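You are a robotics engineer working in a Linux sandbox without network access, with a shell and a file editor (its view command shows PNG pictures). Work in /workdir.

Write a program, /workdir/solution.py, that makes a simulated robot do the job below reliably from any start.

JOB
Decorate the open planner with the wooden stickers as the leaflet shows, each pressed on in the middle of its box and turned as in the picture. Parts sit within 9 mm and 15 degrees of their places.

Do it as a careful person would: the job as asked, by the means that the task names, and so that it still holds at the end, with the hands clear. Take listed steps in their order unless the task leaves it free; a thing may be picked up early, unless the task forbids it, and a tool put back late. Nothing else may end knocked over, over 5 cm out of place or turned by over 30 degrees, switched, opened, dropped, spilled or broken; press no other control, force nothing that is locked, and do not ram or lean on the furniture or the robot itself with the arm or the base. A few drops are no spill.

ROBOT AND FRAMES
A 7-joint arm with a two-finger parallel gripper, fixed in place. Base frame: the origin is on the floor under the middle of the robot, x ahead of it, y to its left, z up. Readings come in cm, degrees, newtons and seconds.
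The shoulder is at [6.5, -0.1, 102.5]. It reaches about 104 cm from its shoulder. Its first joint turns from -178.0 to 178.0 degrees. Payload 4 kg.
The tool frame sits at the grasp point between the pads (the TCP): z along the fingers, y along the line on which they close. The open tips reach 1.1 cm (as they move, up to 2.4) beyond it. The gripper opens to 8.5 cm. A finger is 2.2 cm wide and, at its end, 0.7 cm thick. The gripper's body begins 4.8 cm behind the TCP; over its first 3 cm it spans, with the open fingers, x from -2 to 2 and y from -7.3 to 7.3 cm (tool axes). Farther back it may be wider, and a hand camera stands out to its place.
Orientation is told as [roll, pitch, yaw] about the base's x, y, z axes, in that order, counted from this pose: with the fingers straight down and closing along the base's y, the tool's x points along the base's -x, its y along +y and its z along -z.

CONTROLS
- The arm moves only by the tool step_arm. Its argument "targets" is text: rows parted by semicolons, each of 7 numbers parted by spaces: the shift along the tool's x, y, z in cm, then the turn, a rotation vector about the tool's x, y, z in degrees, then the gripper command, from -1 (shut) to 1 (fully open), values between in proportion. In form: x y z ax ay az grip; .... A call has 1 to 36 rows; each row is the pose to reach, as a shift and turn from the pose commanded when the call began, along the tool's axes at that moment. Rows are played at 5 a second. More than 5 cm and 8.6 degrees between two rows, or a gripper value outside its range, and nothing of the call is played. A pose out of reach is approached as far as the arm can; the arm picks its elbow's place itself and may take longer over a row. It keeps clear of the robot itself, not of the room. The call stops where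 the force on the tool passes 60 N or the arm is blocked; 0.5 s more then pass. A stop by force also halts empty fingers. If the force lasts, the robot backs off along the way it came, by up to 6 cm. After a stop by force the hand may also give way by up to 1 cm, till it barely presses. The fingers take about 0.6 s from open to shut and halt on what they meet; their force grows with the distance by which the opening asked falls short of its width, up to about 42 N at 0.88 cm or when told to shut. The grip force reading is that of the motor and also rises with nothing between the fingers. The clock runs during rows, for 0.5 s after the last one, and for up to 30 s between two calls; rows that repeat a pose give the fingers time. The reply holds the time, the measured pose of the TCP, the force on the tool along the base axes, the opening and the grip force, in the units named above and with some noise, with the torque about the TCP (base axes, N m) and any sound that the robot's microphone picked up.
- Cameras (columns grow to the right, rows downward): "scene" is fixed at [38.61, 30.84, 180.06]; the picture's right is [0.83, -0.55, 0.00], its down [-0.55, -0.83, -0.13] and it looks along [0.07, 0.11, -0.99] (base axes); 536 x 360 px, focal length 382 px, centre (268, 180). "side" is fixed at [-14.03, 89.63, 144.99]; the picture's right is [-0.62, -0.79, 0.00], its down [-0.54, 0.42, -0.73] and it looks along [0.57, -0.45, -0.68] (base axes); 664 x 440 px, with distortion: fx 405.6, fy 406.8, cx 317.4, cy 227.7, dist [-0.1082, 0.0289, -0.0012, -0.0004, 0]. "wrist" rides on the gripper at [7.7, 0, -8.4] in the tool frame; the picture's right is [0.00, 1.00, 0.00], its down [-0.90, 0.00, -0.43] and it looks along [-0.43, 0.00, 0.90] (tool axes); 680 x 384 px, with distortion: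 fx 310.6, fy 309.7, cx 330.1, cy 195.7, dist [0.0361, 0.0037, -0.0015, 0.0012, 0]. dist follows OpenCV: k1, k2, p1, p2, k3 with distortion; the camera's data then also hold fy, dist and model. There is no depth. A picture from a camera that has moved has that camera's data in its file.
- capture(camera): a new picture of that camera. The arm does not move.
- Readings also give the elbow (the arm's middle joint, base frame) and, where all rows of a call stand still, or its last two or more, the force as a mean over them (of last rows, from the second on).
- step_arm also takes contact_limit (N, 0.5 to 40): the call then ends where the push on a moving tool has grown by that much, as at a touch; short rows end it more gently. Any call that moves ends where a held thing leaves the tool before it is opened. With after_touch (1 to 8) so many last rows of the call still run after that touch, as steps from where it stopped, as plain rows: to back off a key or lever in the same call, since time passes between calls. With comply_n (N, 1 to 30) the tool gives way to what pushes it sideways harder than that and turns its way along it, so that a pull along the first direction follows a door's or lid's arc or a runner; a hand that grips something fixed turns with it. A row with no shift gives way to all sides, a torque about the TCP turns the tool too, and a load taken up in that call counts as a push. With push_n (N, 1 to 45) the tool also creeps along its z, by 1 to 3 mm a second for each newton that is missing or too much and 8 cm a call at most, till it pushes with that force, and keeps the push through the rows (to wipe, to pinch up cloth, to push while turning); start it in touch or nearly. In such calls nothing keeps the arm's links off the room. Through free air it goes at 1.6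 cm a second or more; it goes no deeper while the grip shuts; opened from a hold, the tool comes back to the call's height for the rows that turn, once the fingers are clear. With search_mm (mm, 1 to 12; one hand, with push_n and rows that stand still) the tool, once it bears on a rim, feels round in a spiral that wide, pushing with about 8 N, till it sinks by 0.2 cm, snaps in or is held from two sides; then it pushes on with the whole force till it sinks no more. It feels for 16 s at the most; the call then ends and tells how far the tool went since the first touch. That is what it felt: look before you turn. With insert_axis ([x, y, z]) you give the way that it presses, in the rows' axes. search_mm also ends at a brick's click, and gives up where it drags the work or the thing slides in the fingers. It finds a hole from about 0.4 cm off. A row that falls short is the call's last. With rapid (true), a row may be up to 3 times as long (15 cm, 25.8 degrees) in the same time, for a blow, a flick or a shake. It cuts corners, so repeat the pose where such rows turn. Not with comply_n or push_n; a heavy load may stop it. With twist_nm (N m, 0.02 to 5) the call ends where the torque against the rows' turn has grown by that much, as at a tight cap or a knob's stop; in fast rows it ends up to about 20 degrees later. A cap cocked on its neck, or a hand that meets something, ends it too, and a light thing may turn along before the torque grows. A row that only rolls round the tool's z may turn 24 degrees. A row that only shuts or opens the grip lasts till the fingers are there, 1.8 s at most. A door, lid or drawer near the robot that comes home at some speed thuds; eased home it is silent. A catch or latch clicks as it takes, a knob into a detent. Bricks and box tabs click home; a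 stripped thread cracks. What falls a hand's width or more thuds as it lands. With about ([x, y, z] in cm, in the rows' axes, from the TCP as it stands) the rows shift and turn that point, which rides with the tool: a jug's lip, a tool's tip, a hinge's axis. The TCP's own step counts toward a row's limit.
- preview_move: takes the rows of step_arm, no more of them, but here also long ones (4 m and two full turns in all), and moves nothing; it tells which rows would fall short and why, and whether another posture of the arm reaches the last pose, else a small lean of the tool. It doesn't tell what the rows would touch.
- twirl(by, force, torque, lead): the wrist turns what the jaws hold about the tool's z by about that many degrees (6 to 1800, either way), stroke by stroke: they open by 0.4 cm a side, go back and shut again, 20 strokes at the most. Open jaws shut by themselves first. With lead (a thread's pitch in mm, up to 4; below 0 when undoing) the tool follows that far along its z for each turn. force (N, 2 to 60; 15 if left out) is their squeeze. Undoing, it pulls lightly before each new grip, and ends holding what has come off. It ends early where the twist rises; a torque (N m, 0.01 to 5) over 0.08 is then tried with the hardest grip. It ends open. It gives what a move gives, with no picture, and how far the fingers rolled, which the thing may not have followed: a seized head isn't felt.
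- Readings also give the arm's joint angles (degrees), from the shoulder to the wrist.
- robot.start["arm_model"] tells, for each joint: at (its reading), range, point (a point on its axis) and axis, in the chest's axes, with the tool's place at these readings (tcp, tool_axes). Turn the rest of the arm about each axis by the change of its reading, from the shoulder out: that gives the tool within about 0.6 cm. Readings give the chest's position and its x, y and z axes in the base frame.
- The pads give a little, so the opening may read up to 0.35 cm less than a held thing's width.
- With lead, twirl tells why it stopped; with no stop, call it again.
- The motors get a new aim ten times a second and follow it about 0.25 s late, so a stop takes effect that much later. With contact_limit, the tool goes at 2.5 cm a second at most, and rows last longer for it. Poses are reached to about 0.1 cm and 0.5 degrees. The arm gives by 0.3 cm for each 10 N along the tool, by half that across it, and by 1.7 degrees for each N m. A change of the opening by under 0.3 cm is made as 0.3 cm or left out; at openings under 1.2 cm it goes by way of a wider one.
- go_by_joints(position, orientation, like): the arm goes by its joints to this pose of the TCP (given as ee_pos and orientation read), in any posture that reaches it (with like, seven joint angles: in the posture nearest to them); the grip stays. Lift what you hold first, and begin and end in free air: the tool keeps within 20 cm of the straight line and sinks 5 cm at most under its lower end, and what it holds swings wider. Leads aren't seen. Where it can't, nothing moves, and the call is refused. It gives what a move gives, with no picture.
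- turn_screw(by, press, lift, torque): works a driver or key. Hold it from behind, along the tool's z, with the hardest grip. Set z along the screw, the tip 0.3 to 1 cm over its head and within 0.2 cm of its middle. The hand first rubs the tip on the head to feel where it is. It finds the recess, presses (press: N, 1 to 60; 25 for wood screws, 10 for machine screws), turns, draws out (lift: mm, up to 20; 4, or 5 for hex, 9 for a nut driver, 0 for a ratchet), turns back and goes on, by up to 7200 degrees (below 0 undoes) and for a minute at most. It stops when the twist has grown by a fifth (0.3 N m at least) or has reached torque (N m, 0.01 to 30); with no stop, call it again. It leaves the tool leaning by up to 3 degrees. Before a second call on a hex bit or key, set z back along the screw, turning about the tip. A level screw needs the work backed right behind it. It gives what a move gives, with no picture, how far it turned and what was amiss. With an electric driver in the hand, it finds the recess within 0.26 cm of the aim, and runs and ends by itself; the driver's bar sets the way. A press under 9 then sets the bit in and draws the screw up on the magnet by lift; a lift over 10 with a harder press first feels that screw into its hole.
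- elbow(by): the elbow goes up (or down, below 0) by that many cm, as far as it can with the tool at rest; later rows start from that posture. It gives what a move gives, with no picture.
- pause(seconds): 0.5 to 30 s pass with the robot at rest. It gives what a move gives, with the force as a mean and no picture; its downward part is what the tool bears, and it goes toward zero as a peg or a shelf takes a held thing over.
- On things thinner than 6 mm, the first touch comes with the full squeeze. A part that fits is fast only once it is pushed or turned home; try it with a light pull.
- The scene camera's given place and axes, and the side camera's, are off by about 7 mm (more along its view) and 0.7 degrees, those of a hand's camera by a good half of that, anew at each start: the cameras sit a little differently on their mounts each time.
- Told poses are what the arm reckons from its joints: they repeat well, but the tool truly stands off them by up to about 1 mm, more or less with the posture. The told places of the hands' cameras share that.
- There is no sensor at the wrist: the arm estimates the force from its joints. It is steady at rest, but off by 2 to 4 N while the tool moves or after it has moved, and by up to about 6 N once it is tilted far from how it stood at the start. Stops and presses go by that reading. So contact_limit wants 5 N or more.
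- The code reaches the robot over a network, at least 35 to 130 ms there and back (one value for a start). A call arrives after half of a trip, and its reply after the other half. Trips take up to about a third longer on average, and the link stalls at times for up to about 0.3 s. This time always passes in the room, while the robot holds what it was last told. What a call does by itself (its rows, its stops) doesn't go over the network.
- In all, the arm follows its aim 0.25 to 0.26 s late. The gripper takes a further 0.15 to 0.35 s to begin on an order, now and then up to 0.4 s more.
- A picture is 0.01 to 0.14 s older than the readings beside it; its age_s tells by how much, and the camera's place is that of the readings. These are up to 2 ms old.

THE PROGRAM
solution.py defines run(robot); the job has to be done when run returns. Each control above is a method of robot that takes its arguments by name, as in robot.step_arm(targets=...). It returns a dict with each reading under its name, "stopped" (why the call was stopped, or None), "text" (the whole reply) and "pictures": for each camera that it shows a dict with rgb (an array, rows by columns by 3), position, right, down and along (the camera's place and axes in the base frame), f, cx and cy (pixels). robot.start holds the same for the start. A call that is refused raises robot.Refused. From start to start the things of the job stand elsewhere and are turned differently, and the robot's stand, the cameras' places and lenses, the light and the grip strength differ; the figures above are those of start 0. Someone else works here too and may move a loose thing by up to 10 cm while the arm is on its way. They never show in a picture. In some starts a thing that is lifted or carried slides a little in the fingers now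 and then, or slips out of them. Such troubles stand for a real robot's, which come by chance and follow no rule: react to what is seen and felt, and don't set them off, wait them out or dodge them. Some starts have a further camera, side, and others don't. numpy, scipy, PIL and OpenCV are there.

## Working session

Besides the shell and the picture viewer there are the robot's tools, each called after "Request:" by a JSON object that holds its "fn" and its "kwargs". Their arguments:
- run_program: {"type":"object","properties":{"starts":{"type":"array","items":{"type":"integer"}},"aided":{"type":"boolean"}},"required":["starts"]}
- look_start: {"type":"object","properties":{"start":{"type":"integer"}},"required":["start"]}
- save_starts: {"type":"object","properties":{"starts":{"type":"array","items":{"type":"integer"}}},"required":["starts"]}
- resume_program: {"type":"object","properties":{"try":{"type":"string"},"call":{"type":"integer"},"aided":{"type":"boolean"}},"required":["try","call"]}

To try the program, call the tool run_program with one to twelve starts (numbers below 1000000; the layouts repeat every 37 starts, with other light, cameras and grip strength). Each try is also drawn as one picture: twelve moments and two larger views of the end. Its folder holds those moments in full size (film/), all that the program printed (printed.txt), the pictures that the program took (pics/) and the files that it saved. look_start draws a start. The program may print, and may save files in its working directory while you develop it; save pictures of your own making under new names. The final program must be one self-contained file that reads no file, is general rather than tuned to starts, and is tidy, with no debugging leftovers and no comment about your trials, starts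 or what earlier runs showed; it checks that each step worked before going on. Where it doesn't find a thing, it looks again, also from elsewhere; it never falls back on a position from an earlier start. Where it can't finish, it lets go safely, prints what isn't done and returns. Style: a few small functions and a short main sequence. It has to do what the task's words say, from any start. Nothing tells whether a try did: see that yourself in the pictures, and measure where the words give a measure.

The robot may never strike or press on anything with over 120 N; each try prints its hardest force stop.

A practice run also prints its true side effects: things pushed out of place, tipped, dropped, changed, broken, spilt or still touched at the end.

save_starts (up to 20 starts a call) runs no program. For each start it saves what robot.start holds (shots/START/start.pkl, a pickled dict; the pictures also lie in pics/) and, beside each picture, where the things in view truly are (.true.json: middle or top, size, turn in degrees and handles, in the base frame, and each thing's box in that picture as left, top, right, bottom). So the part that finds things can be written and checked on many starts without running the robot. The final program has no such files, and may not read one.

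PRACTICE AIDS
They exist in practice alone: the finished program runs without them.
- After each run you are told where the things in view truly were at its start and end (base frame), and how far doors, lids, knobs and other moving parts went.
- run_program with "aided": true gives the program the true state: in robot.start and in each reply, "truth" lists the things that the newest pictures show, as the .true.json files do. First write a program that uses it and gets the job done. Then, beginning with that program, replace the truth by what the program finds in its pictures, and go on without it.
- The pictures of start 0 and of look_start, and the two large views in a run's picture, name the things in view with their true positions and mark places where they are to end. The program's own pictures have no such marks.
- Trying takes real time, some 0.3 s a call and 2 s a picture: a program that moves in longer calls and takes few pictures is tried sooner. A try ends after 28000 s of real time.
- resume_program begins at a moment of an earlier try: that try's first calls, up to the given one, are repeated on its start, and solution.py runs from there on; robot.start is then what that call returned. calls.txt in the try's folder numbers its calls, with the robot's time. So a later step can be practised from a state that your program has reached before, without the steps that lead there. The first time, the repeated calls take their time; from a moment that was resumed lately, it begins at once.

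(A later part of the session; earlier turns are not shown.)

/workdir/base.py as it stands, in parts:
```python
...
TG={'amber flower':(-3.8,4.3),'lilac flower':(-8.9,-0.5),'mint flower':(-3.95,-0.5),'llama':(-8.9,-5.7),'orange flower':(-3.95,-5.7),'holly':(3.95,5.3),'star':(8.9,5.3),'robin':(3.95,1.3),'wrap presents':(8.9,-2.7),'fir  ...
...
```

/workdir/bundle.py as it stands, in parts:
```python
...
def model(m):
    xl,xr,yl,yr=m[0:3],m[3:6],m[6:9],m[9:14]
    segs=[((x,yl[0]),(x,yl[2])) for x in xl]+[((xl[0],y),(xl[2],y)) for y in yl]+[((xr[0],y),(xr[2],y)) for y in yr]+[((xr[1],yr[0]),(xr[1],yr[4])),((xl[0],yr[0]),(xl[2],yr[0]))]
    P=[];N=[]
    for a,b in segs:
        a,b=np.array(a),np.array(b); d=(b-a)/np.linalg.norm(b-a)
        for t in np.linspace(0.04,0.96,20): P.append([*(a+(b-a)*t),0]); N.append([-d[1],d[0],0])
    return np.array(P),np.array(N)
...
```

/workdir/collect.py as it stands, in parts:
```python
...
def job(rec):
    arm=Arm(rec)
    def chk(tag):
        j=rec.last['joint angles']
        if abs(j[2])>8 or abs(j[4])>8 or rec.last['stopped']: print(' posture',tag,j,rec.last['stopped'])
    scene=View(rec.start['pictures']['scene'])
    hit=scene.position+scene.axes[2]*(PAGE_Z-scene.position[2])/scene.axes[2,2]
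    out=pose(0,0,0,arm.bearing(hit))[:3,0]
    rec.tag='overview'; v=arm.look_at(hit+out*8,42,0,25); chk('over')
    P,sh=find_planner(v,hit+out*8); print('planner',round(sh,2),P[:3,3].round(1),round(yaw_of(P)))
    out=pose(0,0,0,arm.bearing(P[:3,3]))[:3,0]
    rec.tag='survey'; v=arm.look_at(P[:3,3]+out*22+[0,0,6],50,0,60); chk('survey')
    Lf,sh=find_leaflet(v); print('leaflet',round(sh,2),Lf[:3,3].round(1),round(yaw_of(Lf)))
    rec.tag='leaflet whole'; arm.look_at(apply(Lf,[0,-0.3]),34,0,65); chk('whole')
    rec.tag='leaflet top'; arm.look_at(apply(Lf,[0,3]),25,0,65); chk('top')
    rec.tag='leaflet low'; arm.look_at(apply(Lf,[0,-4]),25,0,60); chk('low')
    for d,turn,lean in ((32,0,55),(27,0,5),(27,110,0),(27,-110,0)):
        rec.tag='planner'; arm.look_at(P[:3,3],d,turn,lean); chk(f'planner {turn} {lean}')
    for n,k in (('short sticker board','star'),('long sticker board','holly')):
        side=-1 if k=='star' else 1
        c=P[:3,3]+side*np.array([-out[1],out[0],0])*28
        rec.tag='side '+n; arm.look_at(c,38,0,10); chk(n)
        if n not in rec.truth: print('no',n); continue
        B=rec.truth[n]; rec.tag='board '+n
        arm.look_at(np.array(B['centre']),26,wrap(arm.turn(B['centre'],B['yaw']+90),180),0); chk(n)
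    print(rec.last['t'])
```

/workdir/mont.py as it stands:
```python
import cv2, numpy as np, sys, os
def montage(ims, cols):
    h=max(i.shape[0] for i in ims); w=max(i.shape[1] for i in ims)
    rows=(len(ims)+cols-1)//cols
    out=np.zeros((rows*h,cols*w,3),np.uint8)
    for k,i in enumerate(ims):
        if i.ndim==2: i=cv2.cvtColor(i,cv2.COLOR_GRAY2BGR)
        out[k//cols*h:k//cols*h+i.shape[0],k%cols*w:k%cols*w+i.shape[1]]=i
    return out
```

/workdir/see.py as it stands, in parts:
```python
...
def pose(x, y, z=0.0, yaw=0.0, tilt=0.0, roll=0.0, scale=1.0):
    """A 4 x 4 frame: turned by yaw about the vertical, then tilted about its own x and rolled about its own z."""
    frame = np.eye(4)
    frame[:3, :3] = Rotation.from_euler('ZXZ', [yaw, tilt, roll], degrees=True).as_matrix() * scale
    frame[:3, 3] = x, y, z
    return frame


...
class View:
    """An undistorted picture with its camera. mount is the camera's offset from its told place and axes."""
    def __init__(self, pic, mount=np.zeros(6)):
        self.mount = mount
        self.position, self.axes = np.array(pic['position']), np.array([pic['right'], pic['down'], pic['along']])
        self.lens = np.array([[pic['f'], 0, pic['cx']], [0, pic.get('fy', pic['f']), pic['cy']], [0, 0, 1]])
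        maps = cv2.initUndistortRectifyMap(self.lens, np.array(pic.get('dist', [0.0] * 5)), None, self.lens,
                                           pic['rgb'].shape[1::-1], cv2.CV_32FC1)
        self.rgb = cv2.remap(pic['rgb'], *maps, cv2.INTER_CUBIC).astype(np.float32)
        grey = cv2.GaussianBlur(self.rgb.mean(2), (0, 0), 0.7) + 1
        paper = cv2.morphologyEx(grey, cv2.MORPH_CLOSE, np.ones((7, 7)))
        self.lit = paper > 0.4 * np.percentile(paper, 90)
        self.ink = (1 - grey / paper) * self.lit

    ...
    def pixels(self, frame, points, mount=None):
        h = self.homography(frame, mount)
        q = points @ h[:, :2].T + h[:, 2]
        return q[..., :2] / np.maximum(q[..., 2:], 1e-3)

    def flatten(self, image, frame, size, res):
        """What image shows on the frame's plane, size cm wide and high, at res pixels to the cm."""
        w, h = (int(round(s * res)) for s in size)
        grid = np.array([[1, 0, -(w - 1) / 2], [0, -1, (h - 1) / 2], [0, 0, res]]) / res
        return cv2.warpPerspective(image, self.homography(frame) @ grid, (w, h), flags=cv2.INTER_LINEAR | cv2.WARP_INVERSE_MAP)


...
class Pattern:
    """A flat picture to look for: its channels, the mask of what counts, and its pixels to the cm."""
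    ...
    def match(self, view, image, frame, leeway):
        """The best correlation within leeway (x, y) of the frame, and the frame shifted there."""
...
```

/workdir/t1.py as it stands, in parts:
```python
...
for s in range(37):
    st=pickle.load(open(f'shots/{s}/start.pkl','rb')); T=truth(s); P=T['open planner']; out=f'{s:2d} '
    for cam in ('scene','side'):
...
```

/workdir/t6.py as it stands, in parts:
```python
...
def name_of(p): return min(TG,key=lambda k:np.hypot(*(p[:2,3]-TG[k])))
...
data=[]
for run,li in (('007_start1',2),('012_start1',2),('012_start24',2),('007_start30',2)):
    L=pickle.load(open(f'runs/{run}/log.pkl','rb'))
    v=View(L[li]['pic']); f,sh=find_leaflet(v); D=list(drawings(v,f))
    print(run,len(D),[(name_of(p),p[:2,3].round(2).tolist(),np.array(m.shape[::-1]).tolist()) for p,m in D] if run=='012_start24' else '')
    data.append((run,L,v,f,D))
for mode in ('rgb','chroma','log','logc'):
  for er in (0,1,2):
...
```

```bash
cd /workdir && python3 - <<'EOF'
s=open('t6.py').read()
s=s.replace("                sc=[]\n","                u=w.pixels(pose(*T['centre']),np.zeros(2))\n                if not(20<u[0]<660 and 20<u[1]<240): continue\n                sc=[]\n")
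s=s.replace("print(run,len(D),[(name_of(p),p[:2,3].round(2).tolist(),np.array(m.shape[::-1]).tolist()) for p,m in D] if run=='012_start24' else '')","pass")
open('t6.py','w').write(s)
EOF
python3 t6.py
```

```text
rgb 0 amber 0.65/+0.27 fir t 0.85/+0.28 holly 0.84/+0.13 leaf 0.83/+0.12 lilac 0.75/+0.28 llama 0.62/+0.05 mint  0.61/+0.13 orang 0.75/+0.35 robin 0.77/+0.38 star 0.56/-0.05 wrap  0.47/+0.03
rgb 1 amber 0.76/+0.24 fir t 0.87/+0.31 holly 0.88/+0.14 leaf 0.80/+0.17 lilac 0.84/+0.23 llama 0.69/+0.07 mint  0.77/+0.17 orang 0.81/+0.31 robin 0.83/+0.39 star 0.75/-0.02 wrap  0.43/+0.04
rgb 2 amber 0.81/+0.24 fir t 0.85/+0.27 holly 0.88/+0.15 leaf 0.70/+0.15 lilac 0.86/+0.23 llama 0.75/+0.07 mint  0.81/+0.18 orang 0.83/+0.30 robin 0.86/+0.40 star 0.76/-0.03 wrap  0.38/+0.04
chroma 0 amber 0.82/+0.33 fir t 0.85/+0.31 holly 0.85/+0.14 leaf 0.83/+0.12 lilac 0.83/+0.27 llama 0.65/+0.11 mint  0.66/+0.16 orang 0.83/+0.34 robin 0.82/+0.46 star 0.75/-0.01 wrap  0.60/+0.07
chroma 1 amber 0.83/+0.30 fir t 0.86/+0.34 holly 0.90/+0.14 leaf 0.80/+0.17 lilac 0.87/+0.24 llama 0.72/+0.14 mint  0.78/+0.19 orang 0.86/+0.32 robin 0.87/+0.45 star 0.87/-0.02 wrap  0.63/+0.07
chroma 2 amber 0.85/+0.27 fir t 0.84/+0.35 holly 0.91/+0.13 leaf 0.71/+0.16 lilac 0.88/+0.23 llama 0.77/+0.15 mint  0.82/+0.20 orang 0.87/+0.30 robin 0.90/+0.46 star 0.86/-0.04 wrap  0.67/+0.07
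log 0 amber 0.66/+0.25 fir t 0.85/+0.29 holly 0.84/+0.13 leaf 0.80/+0.14 lilac 0.77/+0.26 llama 0.62/+0.03 mint  0.63/+0.10 orang 0.78/+0.35 robin 0.80/+0.40 star 0.54/-0.04 wrap  0.53/+0.03
log 1 amber 0.76/+0.23 fir t 0.87/+0.30 holly 0.88/+0.13 leaf 0.76/+0.16 lilac 0.82/+0.21 llama 0.74/+0.06 mint  0.78/+0.13 orang 0.83/+0.32 robin 0.85/+0.41 star 0.80/-0.02 wrap  0.49/+0.04
log 2 amber 0.78/+0.20 fir t 0.84/+0.28 holly 0.89/+0.14 leaf 0.64/+0.10 lilac 0.83/+0.19 llama 0.79/+0.06 mint  0.82/+0.11 orang 0.84/+0.29 robin 0.87/+0.40 star 0.78/-0.03 wrap  0.44/+0.04
logc 0 amber 0.78/+0.34 fir t 0.85/+0.31 holly 0.85/+0.14 leaf 0.80/+0.14 lilac 0.83/+0.27 llama 0.65/+0.07 mint  0.65/+0.12 orang 0.83/+0.35 robin 0.84/+0.44 star 0.72/-0.03 wrap  0.43/+0.02
logc 1 amber 0.81/+0.27 fir t 0.86/+0.32 holly 0.90/+0.14 leaf 0.75/+0.16 lilac 0.84/+0.23 llama 0.76/+0.10 mint  0.79/+0.15 orang 0.86/+0.33 robin 0.89/+0.43 star 0.87/-0.02 wrap  0.39/+0.02
logc 2 amber 0.82/+0.23 fir t 0.83/+0.33 holly 0.91/+0.14 leaf 0.65/+0.11 lilac 0.85/+0.20 llama 0.81/+0.11 mint  0.82/+0.14 orang 0.86/+0.30 robin 0.90/+0.43 star 0.85/-0.03 wrap  0.39/+0.03
```

```bash
cd /workdir && python3 - <<'EOF'
s=open('t6.py').read()
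s=s[:s.index("for mode in (")]+'''
ims=[]
for k_,res,er in ((2.5,12,1),(4,12,1),(2.5,18,2),(4,18,2)):
    R={}
    def feat(rgb,mode=0):
        g=rgb.mean(2,keepdims=True); return g+k_*(rgb-g)
    for run,L,v,f,D in data:
        for p,m in D:
            k=name_of(p); n=f'wooden {k} sticker'; size=np.array(m.shape[::-1])/20
            t=v.flatten(feat(v.rgb),f@p,size,res); mk=cv2.resize(m.astype(np.float32),t.shape[1::-1],interpolation=cv2.INTER_AREA)>0.5
            if er: mk=cv2.erode(mk.astype(np.uint8),cv2.getStructuringElement(cv2.MORPH_CROSS,(3,3)),iterations=er,borderValue=0)>0
            pat=Pattern(t,mk,res,8)
            for l in L:
                if not(l['tag'] in('hover '+k,'placed '+k,'held '+k) or (l['tag'].startswith('board') and n in l['seen'])): continue
                T=l['truth'][n]
                if T['tilt']>10: continue
                w=l.setdefault('v',None) or View(l['pic']); l['v']=w; im=feat(w.rgb)
                u=w.pixels(pose(*T['centre']),np.zeros(2))
                if not(20<u[0]<660 and 20<u[1]<290): continue
                ds=np.arange(-24,25,1.5)
                sc=[pat.match(w,im,pose(*T['centre'][:2],T['centre'][2]+0.22,T['yaw']+d),(1.2,1.2)) for d in ds]
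                j=np.argmax([s for s,_ in sc])
                R.setdefault(k,[]).append((sc[j][0],ds[j]))
                if k in('wrap presents','llama','star') and k_==4 and res==12: ims.append(w.flatten(w.rgb,sc[j][1],(4.4,4.4),28)[...,::-1].clip(0,255).astype(np.uint8))
    print(k_,res,' '.join(f"{k[:5]} {np.min(r,0)[0]:.2f}/{np.min(r,0)[1]:+.0f}{np.max(r,0)[1]:+.0f}" for k,r in sorted(R.items())))
cv2.imwrite('v/a.png',montage(ims,9))
'''
open('t7.py','w').write(s)
EOF
python3 t7.py
```

```text
2.5 12 amber 0.66/-3+2 fir t 0.71/+0+2 holly 0.75/+0+2 leaf 0.55/-2+2 lilac 0.64/-2+2 llama 0.59/-2+2 mint  0.44/-2+2 orang 0.71/-2+0 robin 0.73/-2+2 star 0.69/-2+2 wrap  0.63/-6+4
4 12 amber 0.73/-3+2 fir t 0.70/-2+2 holly 0.81/+0+2 leaf 0.52/-2+2 lilac 0.70/-2+2 llama 0.64/-3+2 mint  0.49/-2+2 orang 0.74/-2+2 robin 0.80/-2+2 star 0.76/-2+0 wrap  0.78/-3+4
2.5 18 amber 0.69/-2+2 fir t 0.70/+0+0 holly 0.77/-2+0 leaf 0.55/-2+2 lilac 0.65/+0+2 llama 0.61/-2+2 mint  0.45/-2+2 orang 0.72/-2+2 robin 0.75/-2+0 star 0.65/+0+2 wrap  0.66/-6+2
4 18 amber 0.74/-2+0 fir t 0.70/+0+0 holly 0.84/-2+2 leaf 0.52/-2+3 lilac 0.70/-2+2 llama 0.66/-2+2 mint  0.49/-2+2 orang 0.74/-2+2 robin 0.83/-2+0 star 0.72/+0+2 wrap  0.80/-4+2
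```

View /workdir/v/a.png

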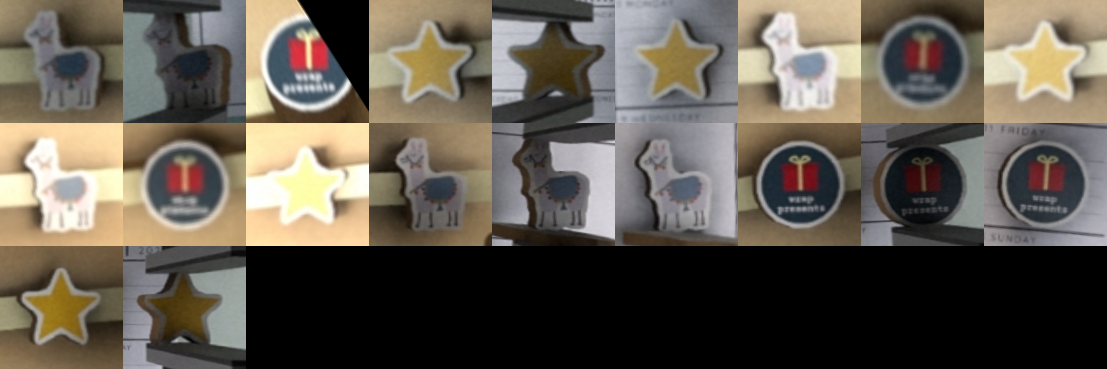

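```bash
cd /workdir && cat > main.py <<'EOF'
"""Decorates the open planner with the wooden stickers as the leaflet shows.

The wrist camera finds the planner and the leaflet by their printed lines. The drawings on the leaflet tell what each
sticker looks like and where it goes. Each sticker is then picked, laid in its box, checked and pressed on.
Lengths are in cm, angles in degrees, forces in N.
"""
import cv2
import numpy as np
from scipy.ndimage import binary_fill_holes, map_coordinates
from scipy.optimize import least_squares
from scipy.spatial.transform import Rotation

# The planner's print, about the middle of its spine. The leaflet shows the same, enlarged and on a slope.
COLUMNS, LEFT_ROWS, RIGHT_ROWS = (1.5, 6.45, 11.4), (-8.35, -3.15, 2.05), (-8.35, -4.35, -0.35, 3.65, 7.65)
LINES = np.reshape([[-x, LEFT_ROWS[0], -x, LEFT_ROWS[-1]] for x in COLUMNS]
                   + [[-COLUMNS[0], y, -COLUMNS[-1], y] for y in LEFT_ROWS + RIGHT_ROWS[-1:]]
                   + [[COLUMNS[0], y, COLUMNS[-1], y] for y in RIGHT_ROWS]
                   + [[COLUMNS[1], RIGHT_ROWS[0], COLUMNS[1], RIGHT_ROWS[-1]]], (-1, 2, 2))
DISCS = np.reshape([[-1.1, y, 1.1, y] for y in np.linspace(-7.8, 7.8, 7)], (-1, 2, 2))
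SPINE = np.array([[[0, -8.8], [0, 8.8]]])
LEAFLET_SCALE, LEAFLET_TILT = 1.42, 60

# Sizes, and heights over the page, whose own height is measured.
PLANNER, BOARD, THICKNESS = np.array([25.1, 19]), np.array([23, 16]), 0.45
RAIL_OFFSET, RAIL_WIDTH = 4.2, 1.0
PAGE_GUESS, TABLE, RAIL_TOP, LEAFLET_MIDDLE, CARRY, HOVER = 75, -1.2, 0.6, 11.2, 2.3, 7

# The hand: from the TCP to the fingertips, from these to the wrist, and from the wrist to the shoulder at most.
TIP, HAND, ARM = 2.33, 33.3, 72.8
FINGER_WIDTH, FINGER_THICKNESS, FULL_OPENING = 2.2, 0.7, 8.5
UP, DOWNWARD, CLEAR_SIGHT = np.array([0, 0, 1.0]), np.diag([-1.0, 1, -1]), np.array([-0.26, 0, 0.966])

PRESS_FORCE, GIVE_PER_NEWTON = 35, 0.03
GOOD_LINES, GOOD_MATCH, GOOD_PLACE, GOOD_TURN = 0.7, 0.55, 0.4, 7


class Trouble(Exception):
    """The job can't go on."""


# Geometry

def wrap(angle, period=360):
    return (angle + period / 2) % period - period / 2


def pose(x=0, y=0, z=0, yaw=0, tilt=0, roll=0, scale=1):
    """A 4 x 4 frame, turned about the vertical, then about its own x, then about its own z."""
    frame = np.eye(4)
    frame[:3, :3] = Rotation.from_euler('ZXZ', [yaw, tilt, roll], degrees=True).as_matrix() * scale
    frame[:3, 3] = x, y, z
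    return frame


def origin(frame):
    return frame[:3, 3]


def yaw_of(frame):
    return np.degrees(np.arctan2(frame[1, 0], frame[0, 0]))


def outof(frame, points):
    """Points given in the frame, as they lie outside it."""
    points = np.asarray(points, float)
    return points @ frame[:3, :points.shape[-1]].T + origin(frame)


def into(frame, points):
    return outof(np.linalg.inv(frame), points)


def sample(segments, count):
    """So many points along each segment."""
    return np.linspace(segments[:, 0], segments[:, 1], 2 * count + 1, axis=1)[:, 1::2].reshape(-1, 2)


def rim(corners, count=20):
    return sample(np.stack([corners, np.roll(corners, 1, axis=0)], axis=1), count)


def depth_in(frame, size, points):
    """How far the deepest of the points lies inside a rectangle; below 0 if all are outside."""
    return (np.divide(size, 2) - abs(into(frame, points)[..., :2])).min(-1).max()


def best(results):
    return max(results, key=lambda result: result[0])


# Pictures

class View:
    """An undistorted picture with its camera. mount is the camera's shift and turn from where it is told to be."""

    def __init__(self, picture, mount):
        self.position, self.mount = np.array(picture['position']), mount
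        self.axes = np.array([picture['right'], picture['down'], picture['along']])
        self.eye = self.position - mount[:3] @ self.axes
        self.lens = np.array([[picture['f'], 0, picture['cx']], [0, picture.get('fy', picture['f']), picture['cy']], [0, 0, 1]])
        maps = cv2.initUndistortRectifyMap(self.lens, np.array(picture.get('dist', np.zeros(5))), None, self.lens,
                                           picture['rgb'].shape[1::-1], cv2.CV_32FC1)
        self.rgb = cv2.remap(picture['rgb'], *maps, cv2.INTER_CUBIC).astype(np.float32)
        grey = self.rgb.mean(2, keepdims=True)
        self.colour = cv2.GaussianBlur(grey + 4 * (self.rgb - grey), (0, 0), 0.6)
        self.wood = cv2.GaussianBlur((self.rgb[..., 0] - self.rgb[..., 2]) / (grey[..., 0] + 40), (0, 0), 1.5)
        grey = cv2.GaussianBlur(grey, (0, 0), 0.7) + 1
        paper = cv2.morphologyEx(grey, cv2.MORPH_CLOSE, np.ones((7, 7)))
        self.lit = paper > 0.4 * np.percentile(paper, 90)
        self.ink = (1 - grey / paper) * self.lit

    def homography(self, frame, mount=None):
        mount = self.mount if mount is None else mount
        axes = Rotation.from_rotvec(mount[3:], degrees=True).as_matrix() @ self.axes
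        return self.lens @ np.column_stack([axes @ frame[:3, :2], axes @ (origin(frame) - self.position) + mount[:3]])

    def pixels(self, frame, points, mount=None):
        homography = self.homography(frame, mount)
        rays = points @ homography[:, :2].T + homography[:, 2]
        return rays[..., :2] / np.maximum(rays[..., 2:], 1e-3)

    def flatten(self, image, frame, size, res):
        """What the image shows on the frame's plane, at res pixels to the cm."""
        width, height = (round(length * res) for length in size)
        grid = np.array([[1, 0, -(width - 1) / 2], [0, -1, (height - 1) / 2], [0, 0, res]]) / res
        return cv2.warpPerspective(image, self.homography(frame) @ grid, (width, height),
                                   flags=cv2.INTER_LINEAR | cv2.WARP_INVERSE_MAP)


class Pattern:
    """A flat picture to look for, with the mask of what counts in it and the contrast that is mere noise."""

    def __init__(self, image, mask, res, noise):
        self.mask, self.res, self.noise = mask.astype(np.float32), res, noise
        image = np.atleast_3d(image)
        self.kernel = ((image - image[mask].mean(0)) * mask[..., None]).astype(np.float32)
        self.kernel /= np.linalg.norm(self.kernel)

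    def match(self, view, image, frame, leeway):
        """The best correlation within leeway of the frame, and the frame shifted there."""
        size = np.array(self.mask.shape[::-1]) / self.res + np.multiply(leeway, 2)
        flat, count = np.atleast_3d(view.flatten(image, frame, size, self.res)), self.mask.sum()

        def sums(values, kernel=self.mask):
            return cv2.matchTemplate(values, kernel, cv2.TM_CCORR)
        spread = sums(np.sum(flat ** 2, 2)) - sum(sums(channel) ** 2 for channel in cv2.split(flat)) / count
        scores = sums(flat, self.kernel) / np.sqrt(np.maximum(spread, 0) + count * self.noise ** 2)
        _, score, _, peak = cv2.minMaxLoc(scores)
        return score, frame @ pose(*(peak - (np.array(scores.shape[::-1]) - 1) / 2) * [1, -1] / self.res)


def draw(segments, size, res):
    drawing = np.zeros([round(length * res) for length in size[::-1]], np.float32)
    for start, end in np.round((segments * [1, -1] + np.divide(size, 2)) * res - 0.5).astype(int):
        cv2.line(drawing, start, end, 1)
    return drawing


def line_guesses(view, frames, leeway):
    """The likeliest places of the planner's print near these trial frames."""
    drawing = draw(np.concatenate([LINES, DISCS, SPINE]), (25, 19), 16)
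    drawing = cv2.resize(drawing, None, fx=0.25, fy=0.25, interpolation=cv2.INTER_AREA)
    pattern = Pattern(cv2.GaussianBlur(drawing, (0, 0), 0.8), cv2.dilate(drawing, np.ones((5, 5))) > 0, 4, 0.01)
    ink = cv2.GaussianBlur(np.minimum(view.ink, 0.12), (0, 0), 1.5)
    matches = sorted((pattern.match(view, ink, frame, leeway) for frame in frames), key=lambda match: -match[0])
    return [frame for _, frame in matches[:10]]


def trace_lines(view, frame, mount, reach, least):
    """Seeks ink across the printed lines, up to reach away. Gives the share that has some, of what is in sight or of
    least; those points; the ink's pixels; and for each the cm across the line per pixel."""
    points = sample(LINES, 20)
    normals = np.repeat(np.sign(LINES[:, 1] - LINES[:, 0])[:, ::-1], 20, axis=0)
    steps = np.linspace(-1, 1, 31)
    tracks = view.pixels(frame, points[:, None] + normals[:, None] * reach * steps[:, None], mount)
    ink = map_coordinates(view.ink, tracks.T[::-1], order=1).T
    peak = np.arange(len(points)), (ink * (1 - 0.6 * steps ** 2)).argmax(1)
    seen = map_coordinates(view.lit, tracks[:, 15].T[::-1], order=0)
    good = seen & (ink[peak] - ink[:, [0, -1]].min(1) > 0.04) & (abs(steps[peak[1]]) < 0.65)
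    across = (tracks[:, -1] - tracks[:, 0])[good]
    return (good.sum() / max(seen.sum(), least * len(points)), points[good], tracks[peak][good],
            across * 2 * reach / np.sum(across ** 2, 1, keepdims=True))


def fit_lines(views, model, values, firmness, least=0.8, reaches=(0.8, 0.6, 0.4, 0.25, 0.2)):
    """Adjusts the values till the lines, placed by model(values) -> (frame, mount), lie on the ink of all views.
    firmness holds each value to its first guess. Gives the worst view's share of agreeing lines, frame and mount."""
    guess = values = np.array(values, float)
    for reach in reaches:
        traces = [trace_lines(view, *model(values), reach, least) for view in views]
        share = min(trace[0] for trace in traces)
        if share < 0.2:
            break

        def errors(trial):
            frame, mount = model(trial)
            return np.concatenate([np.sum((view.pixels(frame, points, mount) - ink) * across, 1)
                                   for view, (_, points, ink, across) in zip(views, traces)] + [(trial - guess) * firmness])
        values = least_squares(errors, values, loss='cauchy', f_scale=reach / 4, max_nfev=15).x
    return share, *model(values)


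def fit_planner(view, guess, least=0.8):
    return fit_lines([view], lambda v: (pose(*v), None), [*origin(guess), yaw_of(guess)], [0, 0, 0.1, 0], least)[:2]


def fit_leaflet(view, guess):
    return fit_lines([view], lambda v: (pose(*v, LEAFLET_SCALE), None), [*origin(guess), yaw_of(guess), LEAFLET_TILT, 0],
                     [0, 0, 0, 0, 0.1, 0.1])[:2]


def find_planner(view, near):
    frames = [pose(*near, yaw) for yaw in range(0, 360, 3)]
    return best(fit_planner(view, guess) for guess in line_guesses(view, frames, 25))


def find_leaflet(view, height):
    camera = pose(*view.eye[:2], height, np.degrees(np.arctan2(-view.axes[2, 0], view.axes[2, 1])))
    frames = [camera @ pose(0, distance, 0, turn, LEAFLET_TILT, 0, LEAFLET_SCALE)
              for turn in range(-40, 41, 4) for distance in np.arange(20, 75, 1.2)]
    return best(fit_leaflet(view, guess) for guess in line_guesses(view, frames, (18, 1.5)))


def find_board(view, guess, leeway, turns, res=4):
    """A sticker board is a rectangle of wood with other colours round it."""
    image = np.pad(np.ones(BOARD[::-1] * res), 2 * res)
    pattern = Pattern(image, image >= 0, res, 0.04)
    return best(pattern.match(view, view.wood, guess @ pose(yaw=turn), leeway) for turn in turns)


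def read_drawings(view, leaflet, res=20):
    """For each sticker drawn on the leaflet, its place on the planner and its mask about that place."""
    size = np.array([24.4, 18])
    flat = cv2.GaussianBlur(view.flatten(view.rgb, leaflet, size, res), (0, 0), 0.6) + 1
    paper = cv2.morphologyEx(cv2.medianBlur(flat, 5), cv2.MORPH_CLOSE, np.ones((4 * res, 4 * res)))
    dark = (1 - flat / cv2.blur(paper, (res, res))).max(2)
    dark -= np.median(dark)
    lines = draw(LINES, size, res)
    marks = (dark > 0.4 * np.median(dark[lines > 0])) & (cv2.dilate(lines, np.ones((7, 7))) == 0)
    marks[:, abs(np.arange(marks.shape[1]) / res - size[0] / 2) < COLUMNS[0]] = False
    marks = cv2.morphologyEx(marks.astype(np.uint8), cv2.MORPH_CLOSE, np.ones((3, 3)))
    for contour in cv2.findContours(marks, cv2.RETR_EXTERNAL, cv2.CHAIN_APPROX_NONE)[0]:
        mask = cv2.drawContours(np.zeros_like(marks), [contour], 0, 1, cv2.FILLED)
        mask = cv2.morphologyEx(mask, cv2.MORPH_CLOSE, cv2.getStructuringElement(cv2.MORPH_ELLIPSE, (9, 9)))
        mask = cv2.morphologyEx(binary_fill_holes(mask).astype(np.uint8), cv2.MORPH_OPEN, np.ones((3, 3)))
        x, y, width, height = cv2.boundingRect(mask)
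        if 1.5 * res < min(width, height) and max(width, height) < 4.8 * res and mask.sum() > 0.3 * width * height:
            place = pose((x + width / 2) / res - size[0] / 2, size[1] / 2 - (y + height / 2) / res)
            yield place, mask[y:y + height, x:x + width], res


class Sticker:
    """What the leaflet tells of a sticker, and where it was last seen: frame is the middle of its face."""

    def __init__(self, view, leaflet, place, mask, res):
        self.place, self.frame, self.score, self.board, self.pressed = place, None, 0, None, False
        size = np.array(mask.shape[::-1]) / res
        self.patterns = []
        for pattern_res in (8, 16):
            image = view.flatten(view.colour, leaflet @ place, size, pattern_res)
            inner = cv2.erode(mask, cv2.getStructuringElement(cv2.MORPH_ELLIPSE, (5, 5)), borderValue=0)
            inner = cv2.resize(inner * 255, image.shape[1::-1], interpolation=cv2.INTER_AREA) > 127
            self.patterns.append(Pattern(image, inner, pattern_res, 5))
        hull = cv2.convexHull(cv2.findNonZero(cv2.erode(mask, np.ones((3, 3)), borderValue=0)))[:, 0]
        self.outline = rim(((hull + 0.5) / res - size / 2) * [1, -1])

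    def __str__(self):
        return 'the sticker for the box at ({:.0f}, {:.0f}) cm on the planner'.format(*origin(self.place))

    def refine(self, view, guess, leeway=0.4, most_turn=12):
        return best(self.patterns[1].match(view, view.colour, guess @ pose(yaw=turn), leeway)
                    for turn in np.arange(-most_turn, most_turn + 1, 1.5))

    def find(self, view, guess, leeway):
        """The best match at any turn; of turns that fit about equally, the one nearest to the guess."""
        matches = [(*self.patterns[0].match(view, view.colour, guess @ pose(yaw=turn), leeway), turn) for turn in range(-175, 180, 10)]
        return self.refine(view, best((score + 0.07 * (abs(turn) < 36), frame) for score, frame, turn in matches)[1])
EOF
cat > t8.py <<'EOF'
import pickle,sys,time
from main import *
from base import TG
def name_of(p): return min(TG,key=lambda k:np.hypot(*(p[:2,3]-TG[k])))
for run in ('012_start1','012_start24'):
    L=pickle.load(open(f'runs/{run}/log.pkl','rb')); Z=np.zeros(6)
    T=L[-1]['truth']; P=T['open planner']
    vs=[View(l['pic'],Z) for l in L if l['tag']=='planner']
    sh,f=find_planner(vs[0],[*P['centre'][:2],75])
    sh,f,M=fit_lines(vs,lambda v:(pose(*v[:4]),v[4:]),[*origin(f),yaw_of(f),*Z],[0]*4+[0.1]*6,reaches=(1.3,1,.8,.6,.4,.25,.2))
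    print(run,round(sh,2),origin(f).round(2),round(yaw_of(f),1),P['centre'],P['yaw'],M.round(2))
    v=View(L[2]['pic'],M); sh,lf=find_leaflet(v,86.4); S=[Sticker(v,lf,*d) for d in read_drawings(v,lf)]
    for l in L:
        v=View(l['pic'],M)
        if l['tag'].split()[0] in('overview','side','board'):
            for n in ('long sticker board','short sticker board'):
                B=T[n]; sc,b=find_board(v,pose(*B['centre'][:2],74.8,0),15,range(0,180,3))
                print('  ',l['tag'][:11],n[:5],round(sc,2),(origin(b)-B['centre']).round(1)[:2],round(wrap(yaw_of(b)-B['yaw'],180)))
        if l['tag'].startswith('board'):
            B=T[l['tag'][6:]]; t=time.time(); o=''
            for s in S:
                k=name_of(s.place); t_=T[f'wooden {k} sticker']
                sc,fr=s.find(v,pose(*B['centre'][:2],76.25,B['yaw']),14); e=origin(fr)[:2]-t_['centre'][:2]
                o+=f"{k[:5]} {sc:.2f} "+(f"{e.round(1)} {wrap(yaw_of(fr)-t_['yaw']):.0f}; " if np.hypot(*e)<1.5 else 'X; ')
            print(o,round(time.time()-t,1))
EOF
python3 t8.py
```

```text
012_start1 0.16 [40.95 40.16 75.61] 27.4 [41.0, 41.1, 75.2] 27.0 [0. 0. 0. 0. 0. 0.]
   overview long  0.75 [-0.5 -0.2] 1
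   overview short 0.76 [ 0.8 -0.6] -2
   side short  long  0.35 [ 5.  -1.5] 88
   side short  short 0.81 [-0.1 -0.6] 1
   board short long  0.06 [  6.6 -20.2] 13
   board short short 0.77 [ 0.3 -0.5] 1
leaf 0.97 [ 0.1 -0.6] -0; fir t 0.58 X; orang 0.64 X; llama 0.57 X; wrap  0.94 [ 0.2 -0.7] -0; lilac 0.96 [ 0.5 -0.8] -0; mint  0.34 X; robin 0.51 X; amber 0.94 [ 0.4 -0.5] -0; holly 0.54 X; star 0.98 [ 0.1 -0.3] 0;  3.4
   side long s long  0.71 [ 0.2 -0.2] 1
   side long s short 0.48 [1.6 1. ] 1
   board long  long  0.66 [ 0.6 -0.8] 1
   board long  short 0.08 [-11.6  17.8] 25
leaf 0.74 X; fir t 0.96 [ 0.3 -0.8] 1; orang 0.94 [ 0.1 -0.3] 0; llama 0.95 [ 0.5 -0.6] 1; wrap  0.50 X; lilac 0.18 X; mint  0.87 [ 0.2 -0.7] 1; robin 0.97 [-0.1 -0.6] -0; amber 0.78 X; holly 0.97 [ 0.3 -0.5] -0; star 0.52 X;  3.7
012_start24 0.97 [35.01 57.03 75.18] -143.7 [35.1, 57.0, 75.2] -144.0 [ 0.12 -0.11  0.27 -0.18 -0.06  0.2 ]
   overview long  0.74 [ 0.4 -0.9] 2
   overview short 0.82 [-0.2  0.2] 0
   side short  long  0.31 [  6.2 -13.7] 83
   side short  short 0.73 [0. 0.] 0
   board short long  0.0 [ 15.  -14.8] 53
   board short short 0.74 [ 0.2 -0.2] 0
leaf 0.96 [-0.1 -0.1] -0; fir t 0.58 X; orang 0.73 X; llama 0.53 X; wrap  0.94 [-0.1 -0. ] 3; lilac 0.95 [-0.  -0.1] -0; mint  0.33 X; robin 0.52 X; amber 0.94 [-0.1 -0.1] -0; holly 0.51 X; star 0.94 [-0. -0.] 0;  3.6
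   side long s long  0.75 [0. 0.] -1
   side long s short 0.31 [-8. 12.] 45
   board long  long  0.74 [-0.1  0.2] -1
   board long  short 0.0 [-16.2  13.4] -39
leaf 0.74 X; fir t 0.97 [-0. -0.] -0; orang 0.96 [-0.1  0.1] 0; llama 0.88 [-0.1 -0. ] 1; wrap  0.51 X; lilac 0.18 X; mint  0.90 [-0.1  0.1] 1; robin 0.96 [-0.1  0. ] -0; amber 0.73 X; holly 0.96 [-0.1  0. ] 0; star 0.49 X;  3.8
```

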